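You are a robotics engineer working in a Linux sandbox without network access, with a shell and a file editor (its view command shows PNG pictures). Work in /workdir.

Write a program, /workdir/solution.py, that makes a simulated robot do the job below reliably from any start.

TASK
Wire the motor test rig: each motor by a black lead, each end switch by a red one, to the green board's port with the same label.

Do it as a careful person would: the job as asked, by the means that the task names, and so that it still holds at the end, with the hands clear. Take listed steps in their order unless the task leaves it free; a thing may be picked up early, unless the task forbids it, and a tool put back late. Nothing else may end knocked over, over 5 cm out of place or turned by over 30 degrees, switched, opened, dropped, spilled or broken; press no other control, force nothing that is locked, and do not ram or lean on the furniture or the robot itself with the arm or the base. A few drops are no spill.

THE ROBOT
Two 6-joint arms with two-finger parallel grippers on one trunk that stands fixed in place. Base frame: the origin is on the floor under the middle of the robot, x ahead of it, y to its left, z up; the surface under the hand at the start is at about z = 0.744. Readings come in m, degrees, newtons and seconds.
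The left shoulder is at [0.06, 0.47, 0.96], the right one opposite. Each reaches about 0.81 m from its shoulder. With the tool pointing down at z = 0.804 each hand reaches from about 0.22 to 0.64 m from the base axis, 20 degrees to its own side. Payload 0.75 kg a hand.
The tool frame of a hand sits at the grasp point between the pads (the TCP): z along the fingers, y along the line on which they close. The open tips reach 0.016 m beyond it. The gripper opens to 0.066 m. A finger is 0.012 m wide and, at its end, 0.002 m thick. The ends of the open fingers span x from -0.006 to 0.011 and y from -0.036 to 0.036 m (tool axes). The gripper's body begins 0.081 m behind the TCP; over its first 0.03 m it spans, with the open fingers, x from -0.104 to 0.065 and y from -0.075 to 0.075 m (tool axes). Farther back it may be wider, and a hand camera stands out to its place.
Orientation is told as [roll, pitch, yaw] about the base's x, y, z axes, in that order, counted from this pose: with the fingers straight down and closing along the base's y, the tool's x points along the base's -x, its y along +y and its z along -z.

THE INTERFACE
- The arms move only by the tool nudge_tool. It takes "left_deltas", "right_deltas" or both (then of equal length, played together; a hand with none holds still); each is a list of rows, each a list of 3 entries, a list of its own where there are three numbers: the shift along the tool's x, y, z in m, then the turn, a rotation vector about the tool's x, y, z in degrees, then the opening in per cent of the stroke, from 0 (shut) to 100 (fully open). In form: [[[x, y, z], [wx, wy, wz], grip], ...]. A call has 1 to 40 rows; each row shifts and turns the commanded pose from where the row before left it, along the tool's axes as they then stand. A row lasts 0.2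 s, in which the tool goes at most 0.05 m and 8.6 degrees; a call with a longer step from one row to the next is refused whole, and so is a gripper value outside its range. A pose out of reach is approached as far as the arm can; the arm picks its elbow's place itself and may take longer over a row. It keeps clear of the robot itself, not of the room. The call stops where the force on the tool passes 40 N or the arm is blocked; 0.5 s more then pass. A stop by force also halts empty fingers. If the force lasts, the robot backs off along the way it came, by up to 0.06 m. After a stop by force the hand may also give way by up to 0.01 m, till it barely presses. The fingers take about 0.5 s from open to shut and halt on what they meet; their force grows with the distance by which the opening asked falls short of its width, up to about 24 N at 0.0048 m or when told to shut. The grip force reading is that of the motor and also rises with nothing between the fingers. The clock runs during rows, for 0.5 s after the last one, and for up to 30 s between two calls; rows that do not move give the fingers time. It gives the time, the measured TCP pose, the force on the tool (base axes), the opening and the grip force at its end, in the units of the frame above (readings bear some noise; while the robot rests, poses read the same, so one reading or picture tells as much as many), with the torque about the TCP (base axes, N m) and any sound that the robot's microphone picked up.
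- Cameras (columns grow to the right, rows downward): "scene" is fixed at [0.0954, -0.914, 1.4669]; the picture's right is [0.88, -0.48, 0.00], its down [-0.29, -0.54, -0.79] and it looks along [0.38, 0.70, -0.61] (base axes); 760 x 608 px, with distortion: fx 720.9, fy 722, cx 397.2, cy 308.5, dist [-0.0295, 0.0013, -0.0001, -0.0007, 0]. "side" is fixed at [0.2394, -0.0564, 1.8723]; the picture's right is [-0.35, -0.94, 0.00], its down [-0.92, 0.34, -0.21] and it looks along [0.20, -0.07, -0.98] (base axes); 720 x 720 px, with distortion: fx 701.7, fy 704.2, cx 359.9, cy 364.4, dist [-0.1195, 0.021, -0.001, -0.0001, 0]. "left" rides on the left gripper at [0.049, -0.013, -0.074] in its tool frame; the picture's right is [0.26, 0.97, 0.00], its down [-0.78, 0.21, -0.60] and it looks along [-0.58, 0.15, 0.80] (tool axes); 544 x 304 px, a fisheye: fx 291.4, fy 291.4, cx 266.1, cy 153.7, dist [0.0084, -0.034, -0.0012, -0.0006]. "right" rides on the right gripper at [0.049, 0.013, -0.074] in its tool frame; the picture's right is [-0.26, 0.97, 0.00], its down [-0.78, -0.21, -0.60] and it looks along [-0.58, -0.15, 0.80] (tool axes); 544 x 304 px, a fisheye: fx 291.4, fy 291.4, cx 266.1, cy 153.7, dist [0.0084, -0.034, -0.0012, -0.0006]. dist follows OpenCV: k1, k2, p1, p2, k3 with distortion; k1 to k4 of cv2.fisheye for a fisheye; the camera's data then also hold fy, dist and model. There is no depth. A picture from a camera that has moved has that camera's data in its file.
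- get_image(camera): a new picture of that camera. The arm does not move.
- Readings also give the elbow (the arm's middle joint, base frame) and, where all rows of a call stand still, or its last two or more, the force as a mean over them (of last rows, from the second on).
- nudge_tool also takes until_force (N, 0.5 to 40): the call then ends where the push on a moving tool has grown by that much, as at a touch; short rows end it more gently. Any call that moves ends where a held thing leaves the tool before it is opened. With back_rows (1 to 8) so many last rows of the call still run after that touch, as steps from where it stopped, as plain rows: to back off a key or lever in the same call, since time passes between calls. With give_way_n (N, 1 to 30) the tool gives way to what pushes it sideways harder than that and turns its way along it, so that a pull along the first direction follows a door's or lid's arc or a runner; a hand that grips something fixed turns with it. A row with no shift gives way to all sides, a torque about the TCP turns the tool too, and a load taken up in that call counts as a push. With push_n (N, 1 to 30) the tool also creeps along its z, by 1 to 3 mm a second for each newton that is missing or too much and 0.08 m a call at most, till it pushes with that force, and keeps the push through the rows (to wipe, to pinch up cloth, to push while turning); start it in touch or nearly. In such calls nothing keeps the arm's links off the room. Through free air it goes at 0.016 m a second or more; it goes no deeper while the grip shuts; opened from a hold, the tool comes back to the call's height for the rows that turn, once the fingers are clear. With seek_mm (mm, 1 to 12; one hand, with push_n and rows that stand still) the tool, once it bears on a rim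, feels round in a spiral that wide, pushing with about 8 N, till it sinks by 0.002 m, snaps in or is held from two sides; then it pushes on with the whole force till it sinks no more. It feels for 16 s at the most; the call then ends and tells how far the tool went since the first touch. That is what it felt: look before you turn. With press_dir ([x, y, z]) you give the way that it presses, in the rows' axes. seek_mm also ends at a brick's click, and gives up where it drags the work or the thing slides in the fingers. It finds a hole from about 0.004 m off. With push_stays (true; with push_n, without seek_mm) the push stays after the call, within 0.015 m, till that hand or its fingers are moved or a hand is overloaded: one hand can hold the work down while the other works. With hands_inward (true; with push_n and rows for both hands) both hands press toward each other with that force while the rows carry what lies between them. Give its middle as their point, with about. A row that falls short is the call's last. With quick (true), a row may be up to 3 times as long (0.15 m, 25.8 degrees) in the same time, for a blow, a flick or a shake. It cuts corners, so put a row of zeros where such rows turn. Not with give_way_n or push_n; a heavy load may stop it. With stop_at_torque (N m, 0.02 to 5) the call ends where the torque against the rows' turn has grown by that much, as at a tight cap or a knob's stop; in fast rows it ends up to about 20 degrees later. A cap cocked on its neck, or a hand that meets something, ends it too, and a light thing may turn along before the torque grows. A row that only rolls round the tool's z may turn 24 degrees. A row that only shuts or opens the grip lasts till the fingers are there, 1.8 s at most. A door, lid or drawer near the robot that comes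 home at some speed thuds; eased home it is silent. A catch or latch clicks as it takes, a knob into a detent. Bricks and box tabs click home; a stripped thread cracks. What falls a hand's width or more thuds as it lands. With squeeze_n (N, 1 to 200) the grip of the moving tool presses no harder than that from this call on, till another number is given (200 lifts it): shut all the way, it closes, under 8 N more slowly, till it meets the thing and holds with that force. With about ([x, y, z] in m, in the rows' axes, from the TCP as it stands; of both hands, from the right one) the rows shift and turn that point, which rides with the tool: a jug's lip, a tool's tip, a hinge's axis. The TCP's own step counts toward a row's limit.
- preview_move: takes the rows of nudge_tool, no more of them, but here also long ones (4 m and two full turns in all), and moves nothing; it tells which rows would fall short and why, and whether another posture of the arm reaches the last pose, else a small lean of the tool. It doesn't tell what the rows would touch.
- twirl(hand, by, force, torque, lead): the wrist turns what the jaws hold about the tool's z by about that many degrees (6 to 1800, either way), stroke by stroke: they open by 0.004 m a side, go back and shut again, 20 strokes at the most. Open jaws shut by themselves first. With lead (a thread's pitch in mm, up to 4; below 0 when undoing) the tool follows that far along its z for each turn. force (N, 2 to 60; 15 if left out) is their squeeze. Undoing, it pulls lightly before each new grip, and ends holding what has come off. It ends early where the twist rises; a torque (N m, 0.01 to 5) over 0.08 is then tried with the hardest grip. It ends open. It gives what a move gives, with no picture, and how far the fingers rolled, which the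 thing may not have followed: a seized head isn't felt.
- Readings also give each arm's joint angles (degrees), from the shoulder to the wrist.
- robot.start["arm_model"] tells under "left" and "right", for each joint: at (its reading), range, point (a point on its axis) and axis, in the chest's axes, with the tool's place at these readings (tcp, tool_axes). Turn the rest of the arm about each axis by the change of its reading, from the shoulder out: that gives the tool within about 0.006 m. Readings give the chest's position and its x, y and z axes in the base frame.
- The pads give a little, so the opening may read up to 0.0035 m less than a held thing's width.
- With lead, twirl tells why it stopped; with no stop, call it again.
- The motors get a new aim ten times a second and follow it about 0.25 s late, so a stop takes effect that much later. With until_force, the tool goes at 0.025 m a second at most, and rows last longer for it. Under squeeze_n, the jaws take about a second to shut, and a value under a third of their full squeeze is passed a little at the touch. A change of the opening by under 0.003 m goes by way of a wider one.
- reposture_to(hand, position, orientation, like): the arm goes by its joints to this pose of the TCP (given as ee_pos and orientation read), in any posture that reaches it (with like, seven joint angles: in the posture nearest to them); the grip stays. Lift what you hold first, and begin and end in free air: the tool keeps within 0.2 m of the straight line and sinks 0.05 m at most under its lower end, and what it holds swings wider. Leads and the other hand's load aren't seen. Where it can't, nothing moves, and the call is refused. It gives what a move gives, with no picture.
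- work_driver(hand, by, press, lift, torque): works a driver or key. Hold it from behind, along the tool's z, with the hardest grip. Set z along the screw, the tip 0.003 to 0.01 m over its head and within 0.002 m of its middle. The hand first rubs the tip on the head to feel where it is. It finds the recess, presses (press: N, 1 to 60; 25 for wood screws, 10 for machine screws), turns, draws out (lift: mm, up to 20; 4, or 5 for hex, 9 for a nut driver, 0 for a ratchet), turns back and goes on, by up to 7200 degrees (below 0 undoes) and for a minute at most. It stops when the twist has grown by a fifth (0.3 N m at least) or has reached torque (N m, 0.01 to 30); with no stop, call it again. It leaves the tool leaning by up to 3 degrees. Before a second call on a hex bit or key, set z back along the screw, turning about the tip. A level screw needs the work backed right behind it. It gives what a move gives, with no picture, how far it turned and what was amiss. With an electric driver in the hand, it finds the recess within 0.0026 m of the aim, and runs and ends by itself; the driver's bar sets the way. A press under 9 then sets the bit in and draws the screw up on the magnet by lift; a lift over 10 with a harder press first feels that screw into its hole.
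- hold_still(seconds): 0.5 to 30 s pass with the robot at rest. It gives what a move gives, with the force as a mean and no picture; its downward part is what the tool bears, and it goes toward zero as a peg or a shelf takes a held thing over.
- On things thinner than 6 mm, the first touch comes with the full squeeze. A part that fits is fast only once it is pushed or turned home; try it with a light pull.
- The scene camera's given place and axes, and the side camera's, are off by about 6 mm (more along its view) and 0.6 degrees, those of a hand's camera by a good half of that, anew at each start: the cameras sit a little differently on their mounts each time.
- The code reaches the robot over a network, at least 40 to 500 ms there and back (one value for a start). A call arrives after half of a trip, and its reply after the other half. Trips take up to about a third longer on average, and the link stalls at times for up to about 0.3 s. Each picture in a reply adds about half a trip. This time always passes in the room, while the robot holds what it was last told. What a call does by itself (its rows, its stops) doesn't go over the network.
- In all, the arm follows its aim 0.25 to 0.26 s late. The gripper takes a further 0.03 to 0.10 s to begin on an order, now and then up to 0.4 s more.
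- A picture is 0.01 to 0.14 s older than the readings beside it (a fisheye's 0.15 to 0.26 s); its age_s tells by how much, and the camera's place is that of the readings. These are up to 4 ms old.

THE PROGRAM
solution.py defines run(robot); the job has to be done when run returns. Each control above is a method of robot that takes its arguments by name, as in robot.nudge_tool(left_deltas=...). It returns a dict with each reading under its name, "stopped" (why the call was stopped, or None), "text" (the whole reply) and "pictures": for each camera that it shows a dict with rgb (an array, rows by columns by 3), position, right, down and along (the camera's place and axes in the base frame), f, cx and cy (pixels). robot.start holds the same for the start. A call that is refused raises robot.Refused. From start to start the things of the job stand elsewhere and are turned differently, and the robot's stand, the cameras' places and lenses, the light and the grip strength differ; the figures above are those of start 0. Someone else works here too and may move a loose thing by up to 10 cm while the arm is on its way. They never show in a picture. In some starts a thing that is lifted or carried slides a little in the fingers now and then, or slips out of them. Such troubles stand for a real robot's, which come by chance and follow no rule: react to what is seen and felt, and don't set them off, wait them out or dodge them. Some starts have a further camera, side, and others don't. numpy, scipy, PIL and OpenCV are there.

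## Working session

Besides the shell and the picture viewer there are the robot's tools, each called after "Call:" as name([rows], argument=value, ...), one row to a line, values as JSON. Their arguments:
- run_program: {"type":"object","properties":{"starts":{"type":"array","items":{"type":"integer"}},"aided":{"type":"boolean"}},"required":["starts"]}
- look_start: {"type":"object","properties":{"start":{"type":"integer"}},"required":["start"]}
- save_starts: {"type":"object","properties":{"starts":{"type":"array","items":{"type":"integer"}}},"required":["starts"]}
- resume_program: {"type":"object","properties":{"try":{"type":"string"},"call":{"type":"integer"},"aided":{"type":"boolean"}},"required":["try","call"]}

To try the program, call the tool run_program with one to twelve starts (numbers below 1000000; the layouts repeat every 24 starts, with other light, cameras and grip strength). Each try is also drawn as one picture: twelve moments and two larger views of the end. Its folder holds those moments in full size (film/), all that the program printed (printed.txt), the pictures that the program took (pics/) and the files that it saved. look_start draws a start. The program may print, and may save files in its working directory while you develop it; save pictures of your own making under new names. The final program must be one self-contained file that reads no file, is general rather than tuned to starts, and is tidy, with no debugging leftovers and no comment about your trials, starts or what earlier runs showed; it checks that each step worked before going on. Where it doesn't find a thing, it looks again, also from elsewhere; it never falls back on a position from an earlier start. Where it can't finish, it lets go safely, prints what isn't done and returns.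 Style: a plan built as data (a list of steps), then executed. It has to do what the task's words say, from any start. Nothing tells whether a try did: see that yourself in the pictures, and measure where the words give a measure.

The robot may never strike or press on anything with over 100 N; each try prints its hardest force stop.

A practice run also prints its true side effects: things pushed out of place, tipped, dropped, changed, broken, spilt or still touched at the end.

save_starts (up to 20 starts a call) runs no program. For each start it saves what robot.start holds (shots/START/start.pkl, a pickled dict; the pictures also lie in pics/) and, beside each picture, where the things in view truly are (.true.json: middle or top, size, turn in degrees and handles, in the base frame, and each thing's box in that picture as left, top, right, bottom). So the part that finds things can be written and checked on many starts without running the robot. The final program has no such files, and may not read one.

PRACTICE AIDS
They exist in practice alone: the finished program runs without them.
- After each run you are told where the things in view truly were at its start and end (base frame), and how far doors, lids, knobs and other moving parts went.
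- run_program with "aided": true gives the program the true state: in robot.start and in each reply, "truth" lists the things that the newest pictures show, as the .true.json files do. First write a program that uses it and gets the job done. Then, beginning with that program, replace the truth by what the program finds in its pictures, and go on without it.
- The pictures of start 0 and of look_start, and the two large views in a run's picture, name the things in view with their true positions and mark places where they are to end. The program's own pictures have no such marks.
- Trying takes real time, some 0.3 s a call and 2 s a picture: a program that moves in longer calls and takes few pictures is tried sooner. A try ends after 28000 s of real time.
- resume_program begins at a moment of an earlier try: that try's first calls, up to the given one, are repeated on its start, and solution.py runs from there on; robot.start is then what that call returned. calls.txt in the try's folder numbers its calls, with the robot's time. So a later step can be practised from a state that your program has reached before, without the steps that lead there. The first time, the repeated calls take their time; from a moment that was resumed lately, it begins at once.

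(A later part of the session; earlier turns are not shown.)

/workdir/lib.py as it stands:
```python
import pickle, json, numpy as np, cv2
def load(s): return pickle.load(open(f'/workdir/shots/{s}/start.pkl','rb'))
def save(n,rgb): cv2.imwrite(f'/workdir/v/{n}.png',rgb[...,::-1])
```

```bash
cd /workdir; ls runs/003_start0 runs/003_start0/pics; cut -c1-900 runs/003_start0/printed.txt; head -5 runs/003_start0/calls.txt | cut -c1-300
```

```text
runs/003_start0:
calls.txt
film
film.png
pics
printed.txt
solution.py

runs/003_start0/pics:
000_left.json
000_left.png
000_right.json
000_right.png
000_scene.json
000_scene.png
000_side.json
000_side.png
004_right.json
004_right.png
007_right.json
007_right.png
018_right.json
018_right.png
021_right.json
021_right.png
022_scene.json
022_scene.png
024_right.json
024_right.png
027_right.json
027_right.png
028_scene.json
028_scene.png
/workdir/runs/003_start0 3.13.15 (main, Aug  5 2026, 12:25:43) [GCC 15.3.0] 2 ['Refused', 'start']
[{'name': 'motor lead', 'centre': [0.453, 0.029, 0.744], 'corners': [[0.412, 0.19, 0.746], [0.49, -0.133, 0.745], [0.49, -0.133, 0.745], [0.412, 0.19, 0.746]], 'top_z': 0.746}, {'name': 'motor plug', 'centre': [0.409, 0.202, 0.746], 'size': [0.017, 0.011, 0.027], 'yaw': 13.0, 'tilt': 90, 'foot_top_z': [0.74, 0.751]}, {'name': 'motor plug', 'centre': [0.492, -0.145, 0.745], 'size': [0.017, 0.011, 0.027], 'yaw': 10.0, 'tilt': 90, 'foot_top_z': [0.74, 0.751]}, {'name': 'motor lead', 'centre': [0.462, -0.369, 0.743], 'corners': [[0.452, -0.204, 0.745], [0.472, -0.534, 0.745], [0.472, -0.534, 0.745], [0.452, -0.204, 0.745]], 'top_z': 0.746}, {'name': 'motor plug', 'centre': [0.451, -0.191, 0.745], 'size': [0.017, 0.011, 0.027], 'yaw': 3.0, 'tilt': 90, 'foot_top_z': [0.74, 0.751]}, {'name': 'motor plug', 'centre':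 [0.473, -0.547, 0.745], 'size': [0.017, 0.011, 0.027], 'yaw': 3.0, 'tilt': 90, '
GO left [0.35 0.3  1.  ] [0, 0, 0] -> [0.3531, 0.2965, 0.9978] [-0.4, 0.4, -0.1] [2.3, -0.9, 0.3] 2.1 None [] 1.21
t: 2.1
left_ee_pos: [0.3531, 0.2965, 0.9978]
left_orientation: [-0.4, 0.4, -0.1]
left_wrist_force: [2.3, -0.9, 0.3]
left_moment: [0.02, -0.01, 0.02]
left_opening: 0.0663
left_grip_force: 0.1
left_joint angles: [30.3, -2.1, 0.0, 104.6, 0.6, 77.8, 30.0]
left_elbow: [0.0992, 0.4476, 1.2652]
right_ee_pos: [0.2978, -0.1925, 1.0906]
right_orientation: [-1.0, 0.5, 0.1]
right_wrist_force: [-0.6, -0.6, 0.6]
right_moment: [0.03, -0.01, -0.01]
right_opening: 0.066
right_grip_force: 0.1
right_joint angles: [49.5, 2.2, 0.0, 81.5, -0.2, 97.4, 49.4]
right_elbow: [0.1066, -0.4155, 1.2556]
left joints allow a turn about the tool's z of: [200.0, -140.0]
chest position: [-0.0, -0.0, 0.9599]
chest axes: [[1.0, 0.0, 0.0], [0.0, 1.0, 0.0], [0.0, 0.0, 1.0]]
dict_keys(['stopped', 'text', 't', 'left_ee_pos', 'left_orientation', 'left_wrist_force', 'left_moment', 'left_opening', 'left_grip_force', 'left_joint angles', 'left_elbow', 'right_ee_pos', 'right_orientation', 'right_wrist_force', 'right_moment', 'right_opening', 'right_grip_force', 'right_joint angles', 'right_elbow', "left joints allow a turn about the tool's z of", 'chest position', 'chest axes', 'truth', 'pictures'])
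GO right [ 0.33 -0.14  0.92] [0, 0, 0] -> [0.3329, -0.1409, 0.9256] [0.3, -0.4, -0.1] [1.4, 0.0, 0.6] 3.7 None [] 0.99
GO right [ 0.33 -0.14  0.86] [0, 0, 0] -> [0.333, -0.1401, 0.8653] [0.3, -0.4, -0.1] [0.3, 0.5, 1.2] 4.8 None [] 0.7
dict_keys(['stopped', 'text', 'taken', 'truth', 'pictures']) taken 1.98152756690979
GO right [ 0.31 -0.14  0.82] [0, 0, 0] -> [0.3141, -0.1384, 0.8244] [0.4, -0.5, -0.1] [-0.2, 0.4, 1.2] 6.2 None [] 0.75
GO right [ 0.31 -0.14  0.82] [0, 0, 0] -> [0.3138, -0.139, 0.823] [0.4, -0.5, -0.1] [0.2, 0.0, 1.5] 7.2 None [] 0.6
GO right [ 0.311 -0.14   0.82 ] [0, 0, 0] -> [0.3137, -0.139, 0.8225] [0.2, -0.4, -0.1] [-0.6, -0.7, 0.9] 8.2 None [] 0.58
GO right [ 0.312 -0.14   0.82 ] [0, 0, 0] -> [0.3133, -0.1395, 0.822] [0.1, -0.3, -0.1] [-0.6, -1.9, 0.9] 9.1 None [] 0.57
GO right [ 0.314 -0.14   0.82 ] [0, 0, 0] -> [0.313, -0.1401, 0.8218] [0.0, -0.2, -0.1] [-1.4, -2.2, 0.1] 9.9 None [] 0.6
GO right [ 0.318 -0.14   0.82 ] [0, 0, 0] -> [0.3149, -0.139, 0.8214] [-0.2, -0.1, 0.1] [-2.1, -1.9, 0.3] 10.8 None [] 0.58
GO right [ 0.314 -0.14   0.82 ] [0, 0, 0] -> [0.3157, -0.1383, 0.8217] [0.0, -0.3, 0.1] [1.0, 1.2, 0.3] 11.7 None [] 0.55
GO right [ 0.31 -0.14  0.82] [0, 0, 0] -> [0.3137, -0.14, 0.8193] [-0.2, -0.1, -0.1] [1.8, 1.7, -0.3] 12.5 None [] 1.46
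GO right [ 0.45 -0.19  0.86] [0, 0, 0] -> [0.4492, -0.1921, 0.8616] [-0.1, 0.1, -0.1] [-2.9, -1.6, -0.3] 14.0 None [] 1.0
GO right [ 0.45 -0.19  0.79] [0, 0, 0] -> [0.4532, -0.1881, 0.7966] [0.3, -0.3, 0.0] [0.4, -0.5, 0.9] 15.1 None [] 0.76
GO right [ 0.45 -0.19  0.79] [0, 0, -90] -> [0.4525, -0.1875, 0.7925] [0.3, 0.5, -89.9] [1.4, 1.2, 0.6] 18.4 None [] 1.77
GO right [ 0.45 -0.19  0.88] [0, 0, 0] -> [0.4472, -0.1921, 0.8679] [-0.7, 1.2, -0.6] [-0.2, 0.6, -2.5] 21.9 None [] 1.69
GO right [ 0.33 -0.37  0.86] [0, 0, 0] -> [0.3317, -0.3658, 0.8604] [0.2, 0.4, -0.1] [1.6, 0.1, 0.0] 24.0 None [] 1.16
{'stopped': None, 'text': 'every row is in reach', 'every row is in reach': '', 'truth': [{'name': 'motor lead', 'centre': [0.453, 0.029, 0.744], 'corners': [[0.412, 0.19, 0.746], [0.49, -0.133, 0.745], [0.49, -0.133, 0.745], [0.412, 0.19, 0.746]], 'top_z': 0.746}, {'name': 'motor plug', 'centre': [0.409, 0.202, 0.746], 'size': [0.017, 0.011, 0.027], 'yaw': 13.0, 'tilt': 90, 'foot_top_z': [0.74, 0.751]}, {'name': 'motor plug', 'centre': [0.492, -0.145, 0.745], 'size': [0.017, 0.011, 0.027], 'yaw': 10.0, 'tilt': 90, 'foot_top_z': [0.74, 0.751]}, {'name': 'motor lead', 'centre': [0.462, -0.369, 0.743], 'corners': [[0.452, -0.204, 0.745], [0.472, -0.534, 0.745], [0.472, -0.534, 0.745], [0.452, -0.204, 0.745]], 'top_z': 0.746}, {'name': 'motor plug', 'centre': [0.451, -0.191, 0.745], 'size': [0.017, 0.011, 0.027], 'yaw': 3.0, 'tilt': 90, 'foot_top_z': [0.74, 0.751]}, {'name': 'motor plug', '
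1 2.1 s nudge_tool
2 3.7 s nudge_tool
3 4.8 s nudge_tool
4 4.9 s get_image
5 6.2 s nudge_tool
```

View /workdir/runs/003_start0/film.png

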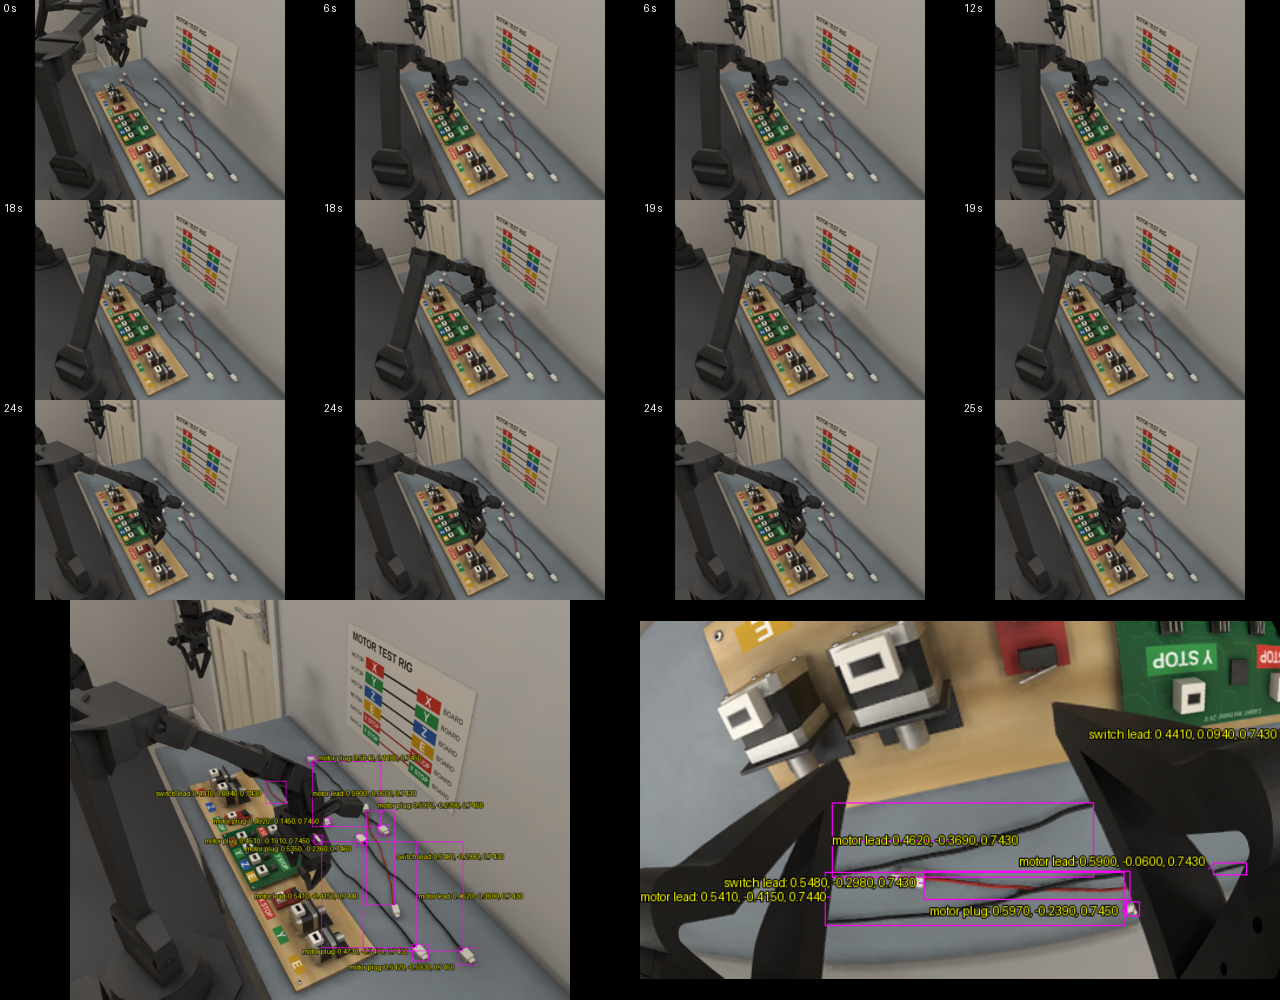

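```bash
cd /workdir; cat >> lib.py <<'E'
import glob,os
def mosaic(files,name,cols=2,scale=1.8,label=True):
    ims=[]
    for f in files:
        im=cv2.imread(f) if isinstance(f,str) else f[...,::-1].copy()
        im=cv2.resize(im,None,fx=scale,fy=scale,interpolation=cv2.INTER_CUBIC if scale>1 else cv2.INTER_AREA)
        if label and isinstance(f,str): cv2.putText(im,os.path.basename(f)[:-4],(4,16),0,0.55,(0,255,255),1)
        ims.append(im)
    H=max(i.shape[0] for i in ims);W=max(i.shape[1] for i in ims)
    ims=[np.pad(i,((0,H-i.shape[0]),(0,W-i.shape[1]),(0,0))) for i in ims]
    while len(ims)%cols: ims.append(np.zeros_like(ims[0]))
    cv2.imwrite(f'/workdir/v/{name}.png',np.vstack([np.hstack(ims[i:i+cols]) for i in range(0,len(ims),cols)]))
E
python3 -c "
from lib import *
mosaic(sorted(glob.glob('runs/003_start0/pics/*_right.png'))[1:],'a')"
```

```text
(no output)
```

View /workdir/v/a.png

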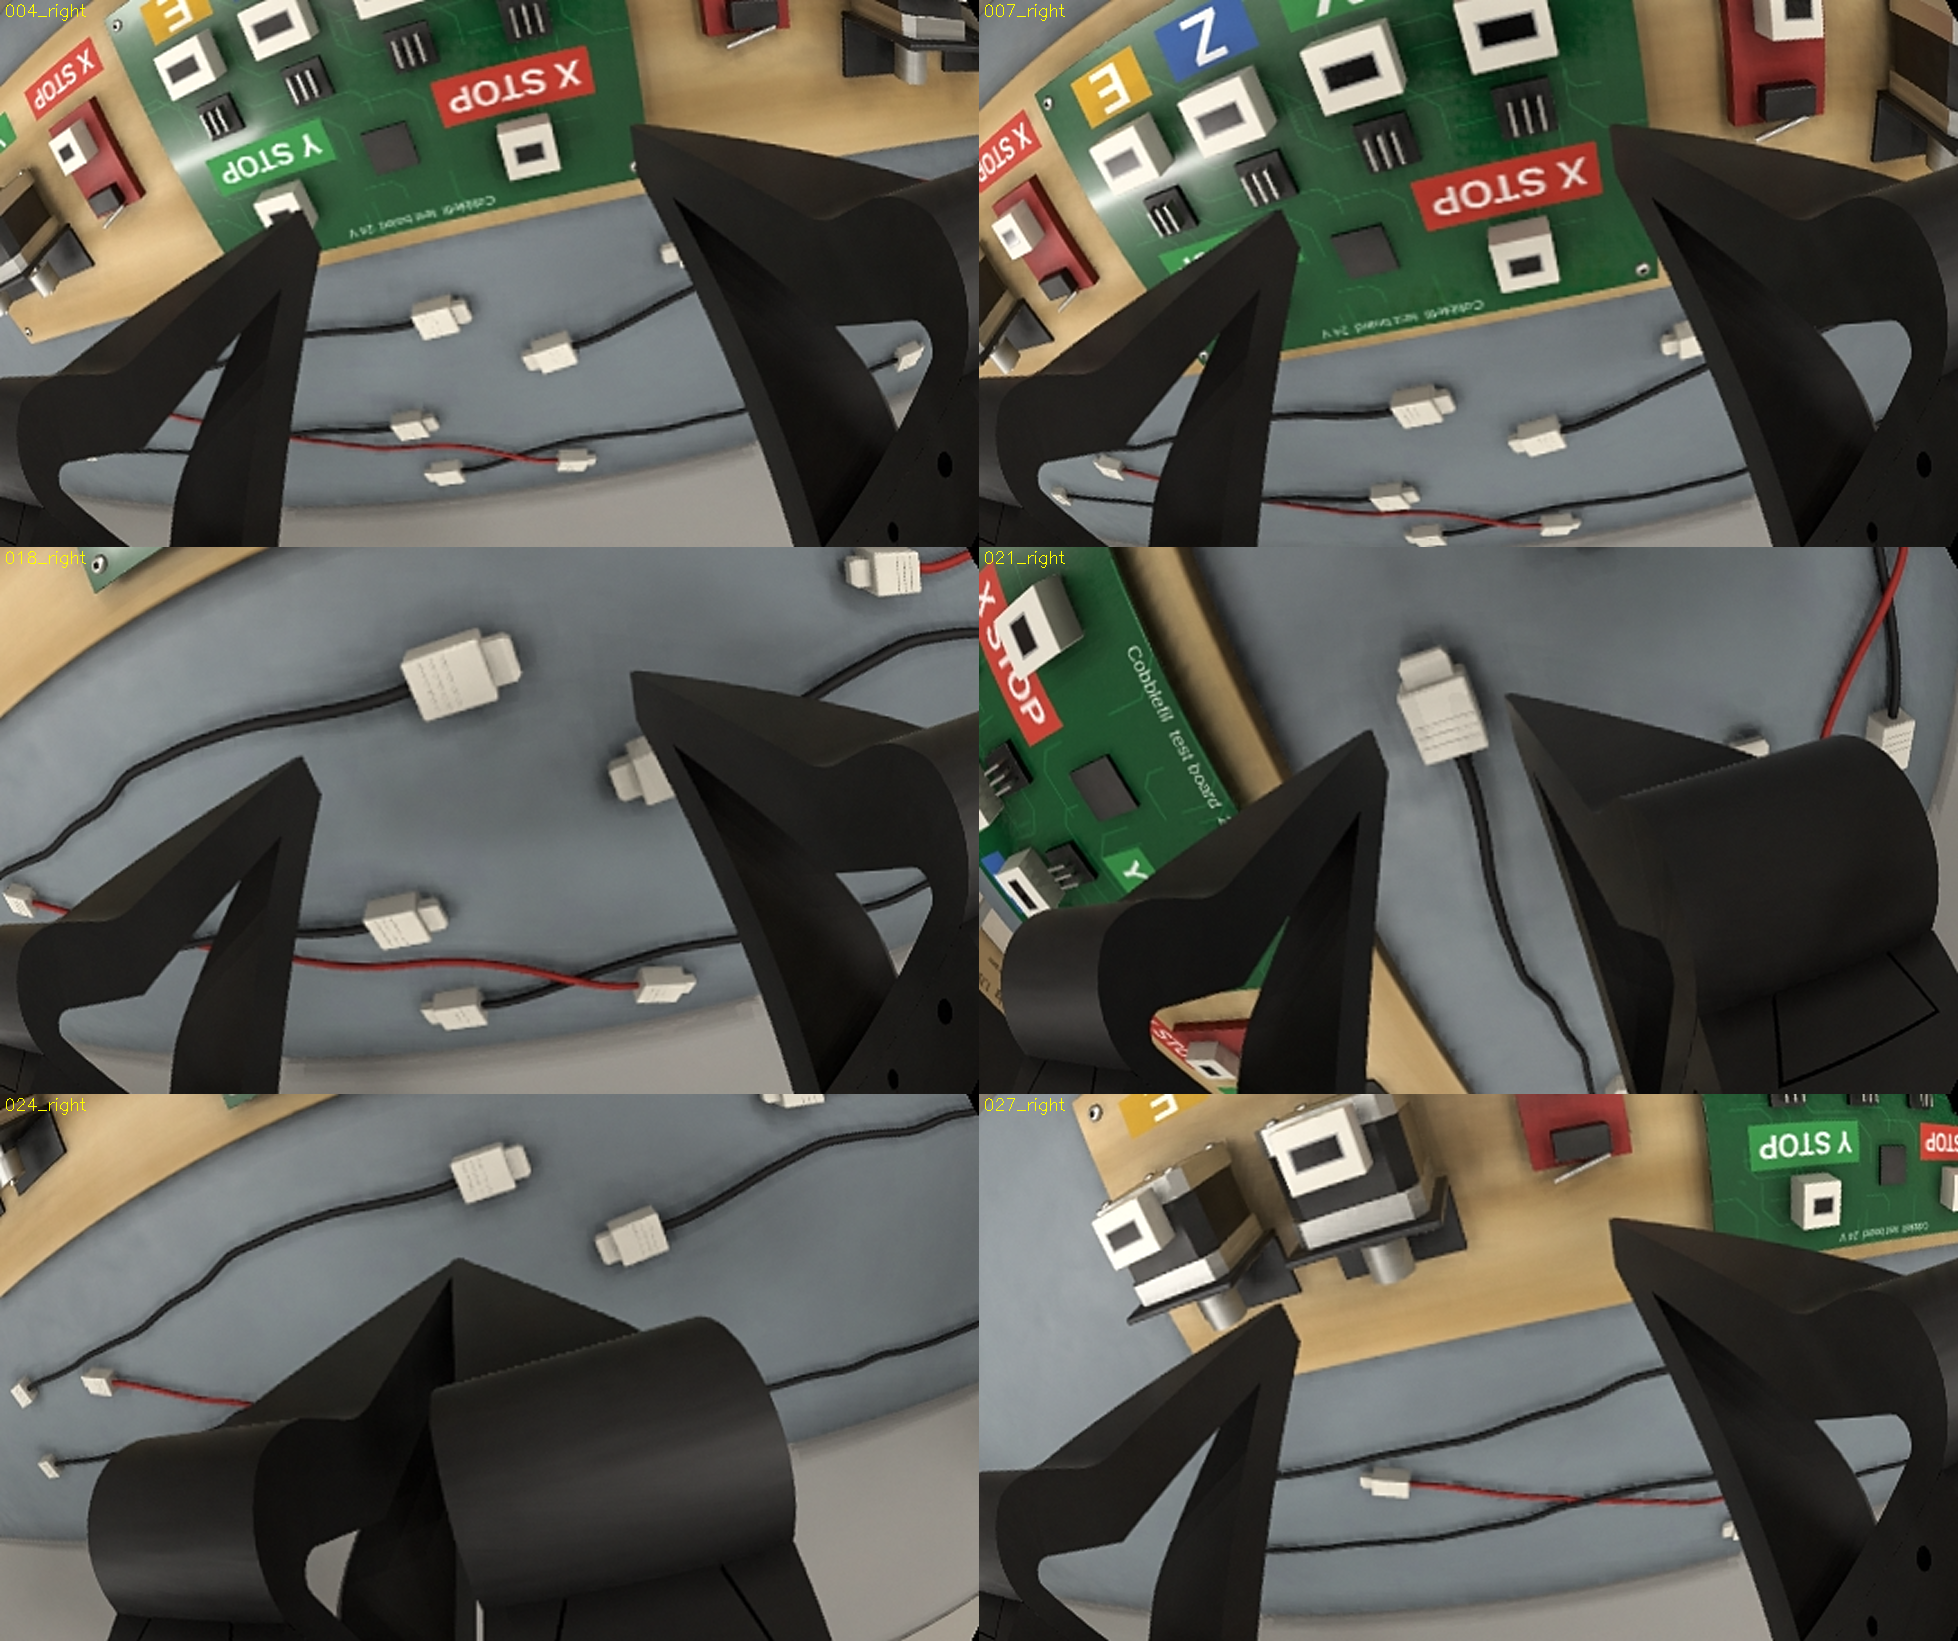

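```bash
cd /workdir; cat >> lib.py <<'E'
from scipy.spatial.transform import Rotation as Rot
R0=np.diag([-1.,1,-1])
def ori(rpy): return Rot.from_euler('xyz',rpy,degrees=True).as_matrix()@R0
def loadpic(f):
    d=json.load(open(f[:-4]+'.json')); d['rgb']=cv2.imread(f)[...,::-1].copy(); return d
def camR(c): return np.array([c['right'],c['down'],c['along']],float).T
def proj(c,P):
    q=(np.asarray(P,float)-np.array(c['position']))@camR(c); k=c['dist']
    if c['model']=='fisheye':
        r=np.hypot(q[...,0],q[...,1])+1e-12; t=np.arctan2(r,q[...,2]); td=t*(1+k[0]*t**2+k[1]*t**4+k[2]*t**6+k[3]*t**8)
        x,y=q[...,0]/r*td,q[...,1]/r*td
    else:
        a,b=q[...,0]/q[...,2],q[...,1]/q[...,2]; r2=a*a+b*b; s=1+k[0]*r2+k[1]*r2**2+k[4]*r2**3
        x=a*s+2*k[2]*a*b+k[3]*(r2+2*a*a); y=b*s+k[2]*(r2+2*b*b)+2*k[3]*a*b
    return np.stack([c['f']*x+c['cx'],c['fy']*y+c['cy']],-1)
def warp(c,P):
    uv=proj(c,P).astype(np.float32); return cv2.remap(c['rgb'],uv[...,0],uv[...,1],cv2.INTER_CUBIC)
E
python3 -c "
from lib import *
outs=[]
for s,h in [(3,'right'),(22,'right'),(15,'right')]:
    d=load(s);c=d['pictures']['scene'];R=ori(d[h+'_orientation']);p=np.array(d[h+'_ee_pos'])
    X,Z=np.meshgrid(np.arange(0.12,-0.16,-0.0005),np.arange(-0.26,0.04,0.0005))
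    im=warp(c,p+np.stack([X,0*X,Z],-1)@R.T); im=np.clip(im*1.6,0,255).astype(np.uint8)
    for x in np.arange(-0.14,0.12,0.02): 
        u=int(round((0.12-x)/0.0005)); im[::4,u]=(255,0,0); cv2.putText(im,'%d'%round(x*1000),(u-10,595),0,0.35,(0,0,255))
    for z in np.arange(-0.24,0.04,0.02): 
        v=int(round((z+0.26)/0.0005)); im[v,::4]=(255,0,0); cv2.putText(im,'%d'%round(z*1000),(0,v),0,0.35,(0,0,255))
    outs.append(im)
    print(d[h+'_orientation'])
save('a',np.hstack(outs))
outs=[]
for s,z in [(2,0.74),(8,0.74),(10,0.74)]:
  for z in (0.74,0.83):
    d=load(s);c=d['pictures']['side']
    Y,X=np.meshgrid(np.arange(0.7,-0.7,-0.0015),np.arange(0.75,0.0,-0.0015))
    im=warp(c,np.stack([X,Y,0*X+z],-1))
    for x in np.arange(0.1,0.75,0.1): im[int(round((0.75-x)/0.0015)),::4]=(255,255,0)
    outs.append(im)
mosaic(outs,'b',2,1)
"
```

```text
[-1.0, 0.8, 0.3]
[-0.8, 0.9, 0.1]
[-1.0, 0.8, 0.3]
```

View /workdir/v/a.png

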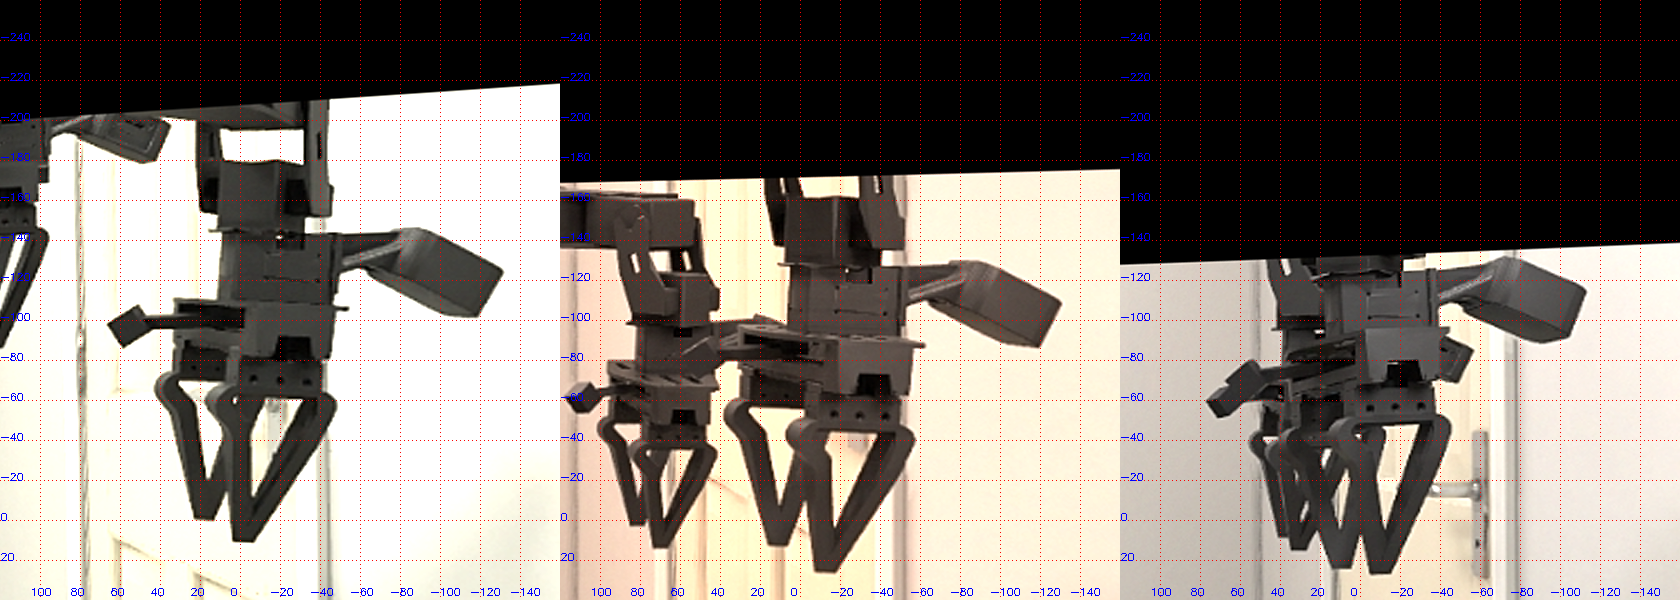

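```bash
cd /workdir; python3 -c "
from lib import *
outs=[]
for s,cn in [(5,'scene'),(7,'side'),(17,'scene'),(22,'scene')]:
    d=load(s);c=d['pictures'][cn]; im=c['rgb'].copy()
    for x,z,col in [(0.15,0.83,(255,0,0)),(0.2,0.83,(255,255,0)),(0.2,0.74,(0,255,255))]:
        P=np.stack([np.full(100,x),np.linspace(-0.7,0.5,100),np.full(100,z)],-1)
        for u in proj(c,P): cv2.circle(im,(int(u[0]),int(u[1])),1,col,-1)
    outs.append(im)
mosaic(outs,'b',2,1)
"
```

```text
(no output)
```

View /workdir/v/b.png

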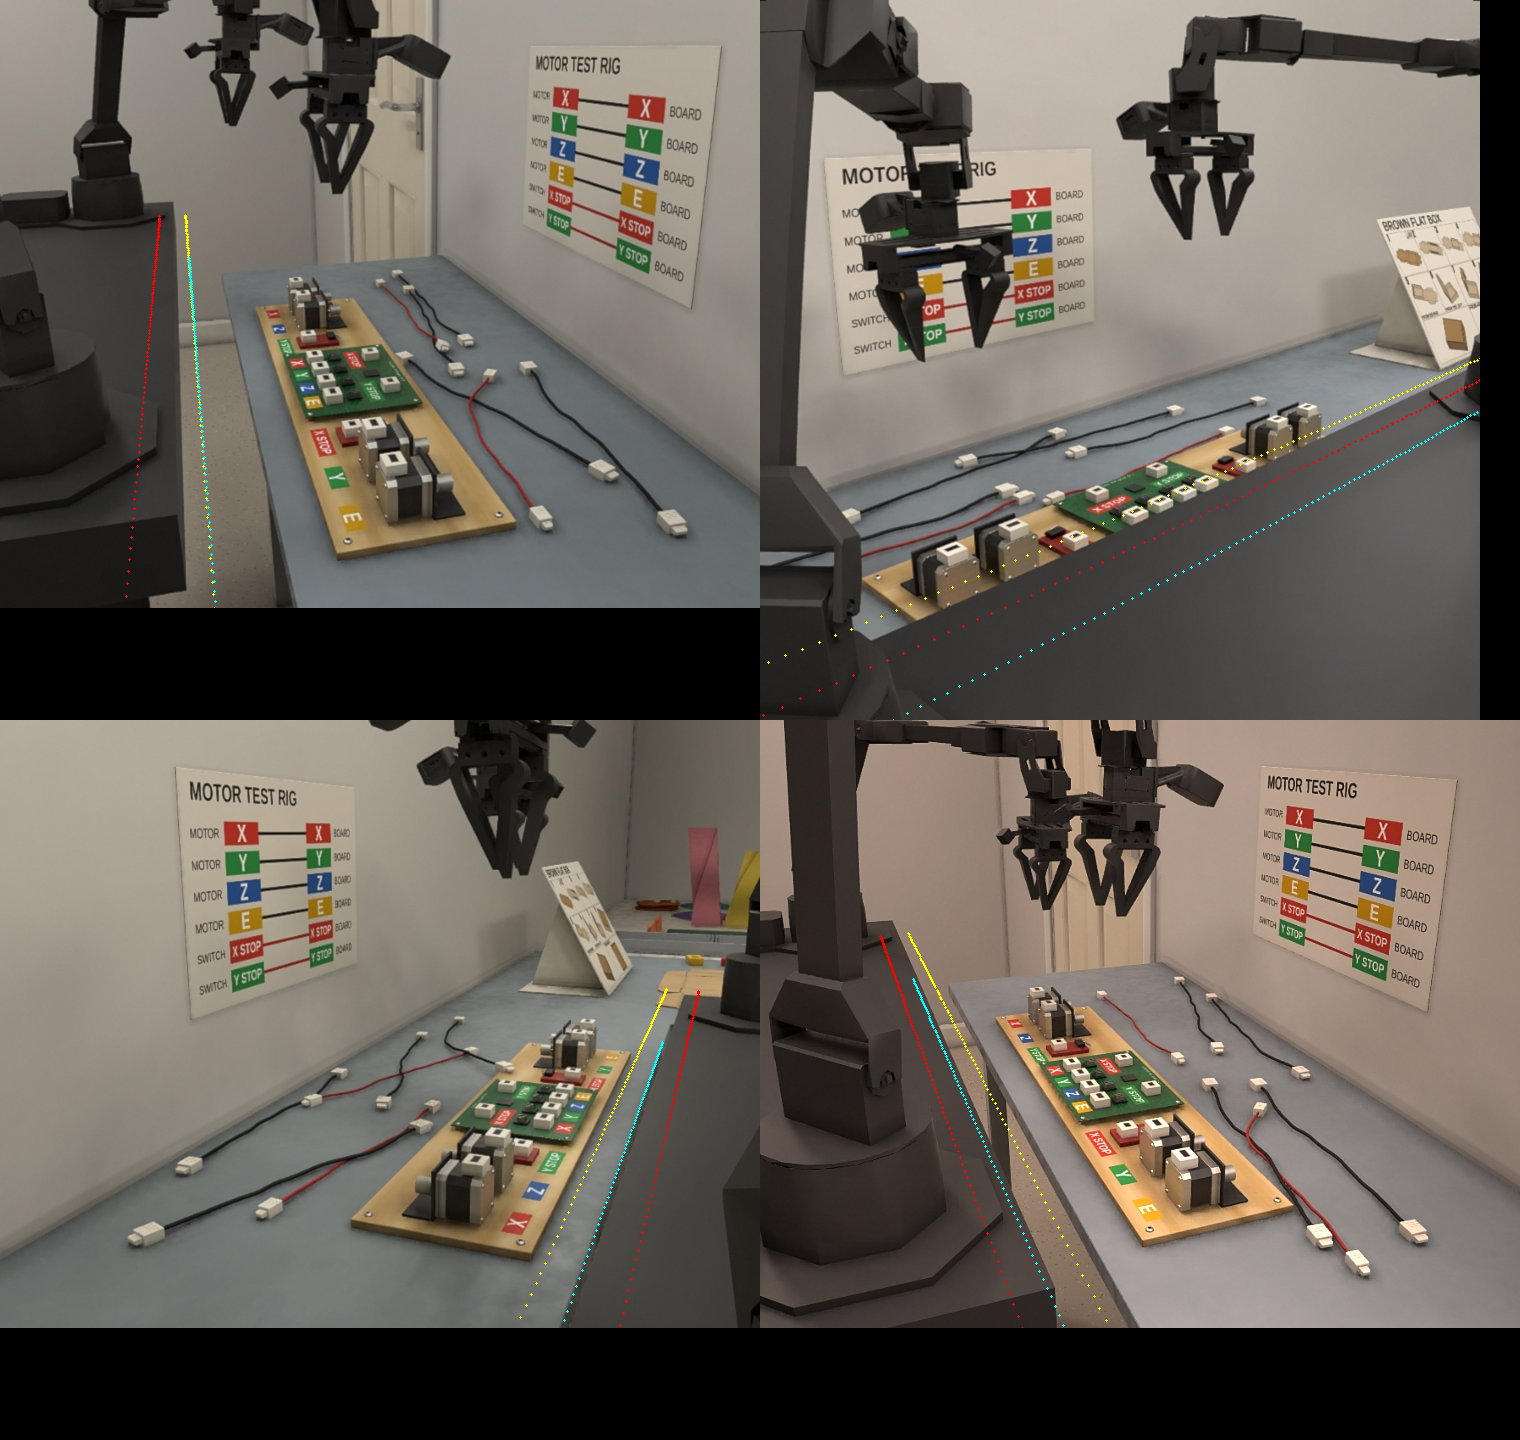

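```bash
cd /workdir; python3 -c "
from lib import *
d='runs/003_start0/pics/'
o=[]
for f,x,y in [('018',258,72),('021',257,88),('018',498,30),('007',208,40),('007',303,140),('027',190,40)]:
    im=loadpic(d+f+'_right.png')['rgb']; im=np.pad(im,((50,50),(50,50),(0,0)))
    o.append(im[y:y+100,x:x+100])
mosaic(o,'a',3,5.5)
"
```

```text
(no output)
```

View /workdir/v/a.png

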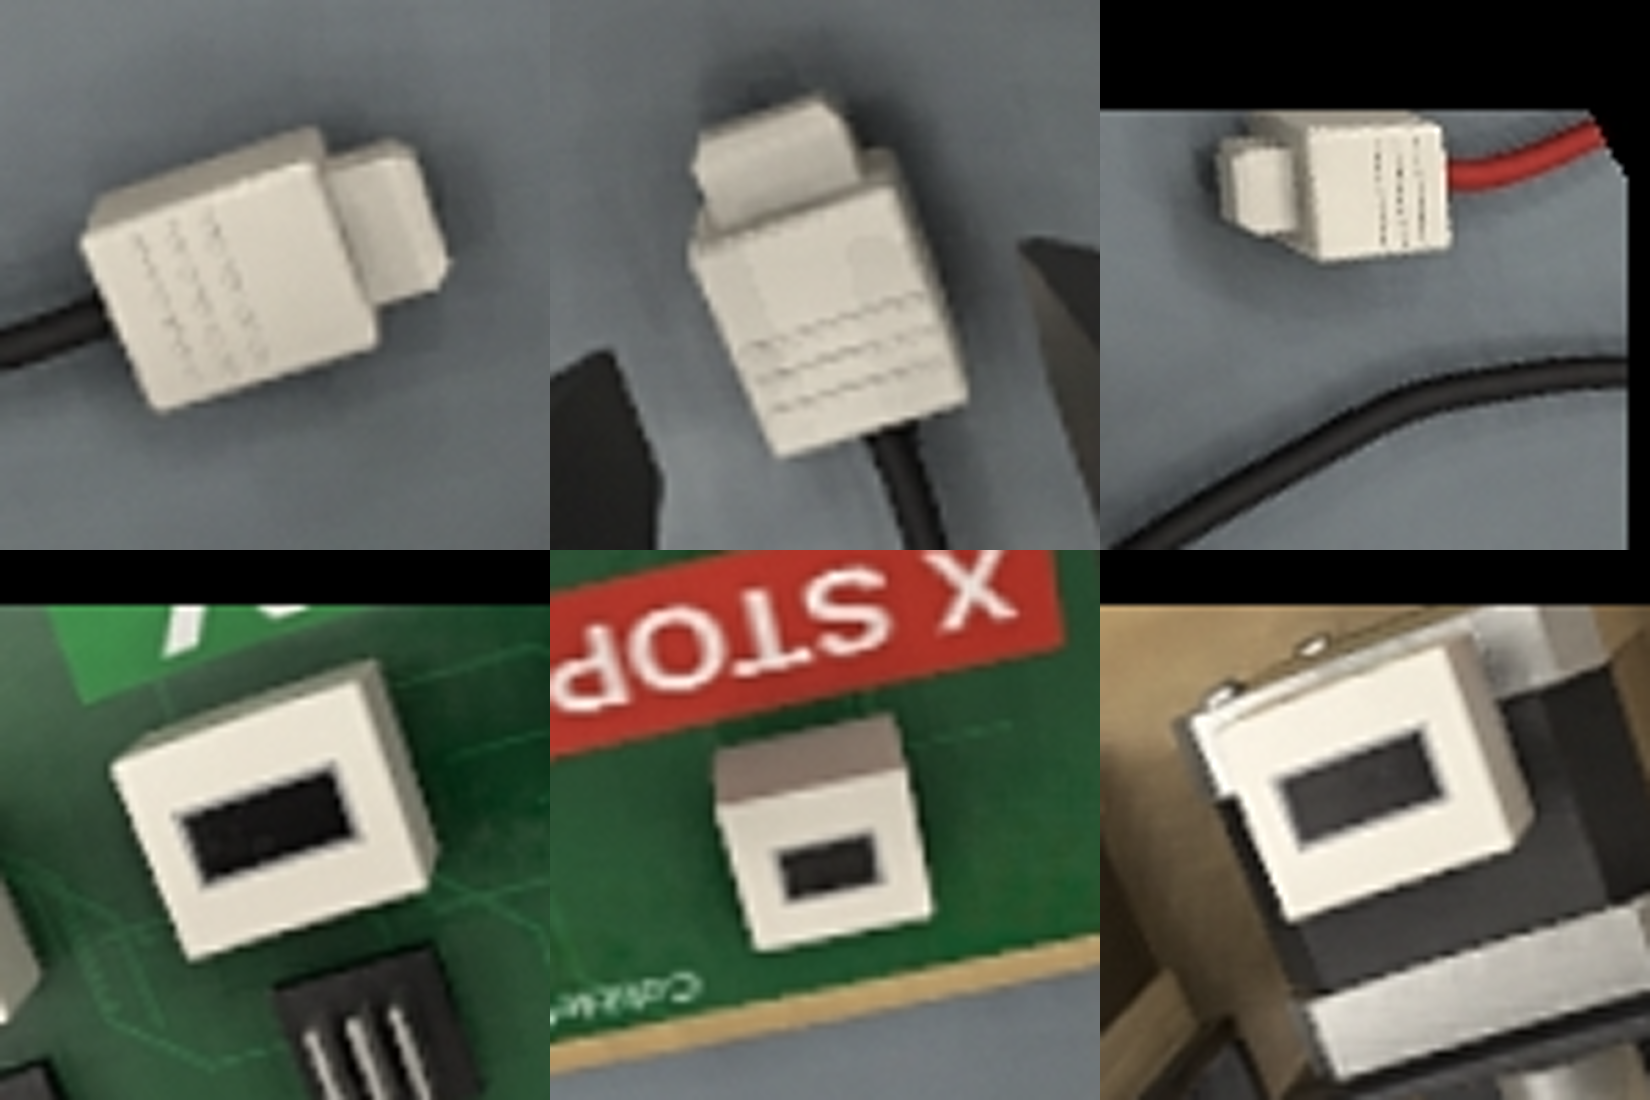

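```bash
cd /workdir; cat > dev.py <<'E'
import numpy as np, pickle, time, os, sys
from scipy.spatial.transform import Rotation as Rot
R0=np.diag([-1.,1,-1])
def ori(rpy): return Rot.from_euler('xyz',rpy,degrees=True).as_matrix()@R0
def rpy_of(R): return Rot.from_matrix(R@R0).as_euler('xyz',degrees=True)
def rv(v): return Rot.from_rotvec(np.radians(v)).as_matrix()
def rows_to(p0,Ra,p1,Rb,grip,step=0.04,astep=8):
    w=Rot.from_matrix(Ra.T@Rb).as_rotvec()
    n=int(max(1,np.ceil(np.linalg.norm(p1-p0)/step),np.ceil(np.degrees(np.linalg.norm(w))/astep)))
    rows=[];R=Ra
    for i in range(n):
        rows.append([(R.T@(p1-p0)/n).tolist(),np.degrees(w/n).tolist(),grip]); R=R@Rot.from_rotvec(w/n).as_matrix()
    return rows
class Dev:
    def __init__(s,robot):
        s.robot=robot; s.r=robot.start; s.log=[]
        s.cmd={h:s.meas(h) for h in ('left','right')}
        s.grip={h:100 for h in ('left','right')}
    def meas(s,h): return np.array(s.r[h+'_ee_pos']),ori(s.r[h+'_orientation'])
    def call(s,h,rows,tag='',**k):
        t=time.time()
        s.r=r=s.robot.nudge_tool(**{h+'_deltas':rows},**k)
        print(tag,h[0],'cmd',np.round(s.cmd[h][0],4),'->',r[h+'_ee_pos'],r[h+'_orientation'],'F',r[h+'_wrist_force'],'op',r[h+'_opening'],r[h+'_grip_force'],'t',r['t'],r['stopped'],round(time.time()-t,1),{a:b for a,b in r.items() if not a.startswith(('left','right','chest')) and a not in('stopped','text','t','truth','pictures')} or '')
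        return r
    def go(s,h,p,R=None,grip=None,step=0.04,astep=8,rest=0,tag='',**k):
        p=np.array(p,float)
        R=s.cmd[h][1] if R is None else (ori(R) if np.shape(R)==(3,) else R)
        if grip is not None: s.grip[h]=grip
        rows=rows_to(*s.cmd[h],p,R,s.grip[h],step,astep)+[[[0,0,0],[0,0,0],s.grip[h]]]*rest
        s.cmd[h]=(p,R)
        for i in range(0,len(rows),40): r=s.call(h,rows[i:i+40],tag,**k)
        return r
    def by(s,h,d,**k): return s.go(h,s.cmd[h][0]+np.array(d),**k)
    def pic(s,c,tag=''):
        r=s.robot.get_image(camera=c); s.truth=r.get('truth')
        s.log.append(dict(cam=c,tag=tag,pic=r['pictures'][c],r={k:v for k,v in s.r.items() if k not in('pictures','text')},truth=s.truth))
        pickle.dump(s.log,open('log.pkl','wb'))
        return r['pictures'][c]
    def plugs(s,near=None,rad=0.06):
        for t in s.truth or []:
            if 'plug' in t['name'] and (near is None or np.linalg.norm(np.array(t['centre'])-near)<rad): print('   TRUE',t['name'],t['centre'],t['yaw'],t['tilt'])
E
cat > solution.py <<'E'
import sys; sys.path.insert(0,'/workdir')
from dev import *
def run(robot):
    d=Dev(robot)
    d.go('left',[0.3,0.4,1.05],[0,0,0])
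    h='right'
    for p,o in [([0.30,-0.14,0.98],[0,0,0]),([0.28,-0.14,0.9],[0,0,0]),([0.27,-0.16,0.84],[0,0,0]),([0.29,-0.11,0.83],[0,-20,0]),([0.34,-0.18,0.82],[0,-20,0]),
                ([0.30,-0.2,0.86],[0,0,60]),([0.33,-0.15,0.86],[0,0,-70]),([0.29,-0.28,0.86],[0,-20,0]),([0.27,-0.33,0.9],[0,0,0]),([0.29,-0.40,0.86],[0,-20,0]),([0.31,-0.40,0.87],[0,0,70]),([0.33,-0.33,0.88],[0,0,-70]),([0.36,-0.3,0.9],[0,0,170]),([0.36,-0.18,0.88],[0,0,170]),([0.36,-0.18,0.88],[0,0,60]),
                ([0.45,-0.19,0.80],[0,0,-40]),([0.45,-0.19,0.78],[0,0,-90]),([0.46,-0.19,0.80],[0,25,-90]),([0.47,-0.17,0.78],[0,0,30]),([0.43,-0.16,0.79],[0,-30,10]),([0.43,-0.09,0.79],[0,-20,0])]:
        d.go(h,p,o,rest=2); d.pic(h)
    d.go(h,[0.4,-0.62,0.95],[0,0,0])
    d.go(h,[0.4,-0.62,0.80],[0,0,0])
    for g in (100,75,50,25,15,0):
        d.by(h,[0,0,0],grip=g,rest=2); d.pic(h,'grip')
    d.go(h,[0.3,-0.45,1.05],[0,0,0],100)
    h='left'
    for p,o in [([0.30,0.1,0.98],[0,0,0]),([0.27,0.05,0.9],[0,0,0]),([0.29,0.0,0.85],[0,-20,0]),([0.29,0.12,0.86],[0,-20,0]),([0.31,0.12,0.87],[0,0,-70]),([0.33,0.05,0.88],[0,0,70]),([0.33,0.05,0.88],[0,0,-60]),([0.36,0.08,0.9],[0,0,-170]),([0.36,0.08,0.9],[0,0,-60]),
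        ([0.44,0.23,0.80],[0,0,0]),([0.45,0.25,0.78],[0,0,-90]),([0.45,0.24,0.79],[0,25,-90])]:
        d.go(h,p,o,rest=2); d.pic(h)
    # settle test
    d.go(h,[0.33,0.05,0.9],[0,-20,0])
    for tgt in ([0.3,0.0,0.85],[0.302,0.0,0.85],[0.302,0.002,0.85],[0.3,0.0,0.84]):
        tgt=np.array(tgt)
        d.go(h,tgt if tgt[0]==0.3 and tgt[2]==0.85 else d.cmd[h][0]+tgt-d.meas(h)[0],tag='new')
        for i in range(4):
            d.by(h,tgt-d.meas(h)[0],tag=' corr')
    d.go(h,[0.3,0.05,0.9]); d.go(h,[0.3,0,0.85])
    for i in range(4): d.by(h,[0,0,0],rest=5,tag='rest')
    d.go(h,[0.3,0.05,0.9]); d.go(h,[0.3,0,0.85])
    rows=[]
    for a in (0.012,0.009,0.006,0.004,0.002):
        for v in ([a,a,a],[-2*a,-2*a,-2*a],[a,a,a]): rows.append([v,[0,0,0],100])
    d.call(h,rows,'dither')
E
```

```text
(no output)
```

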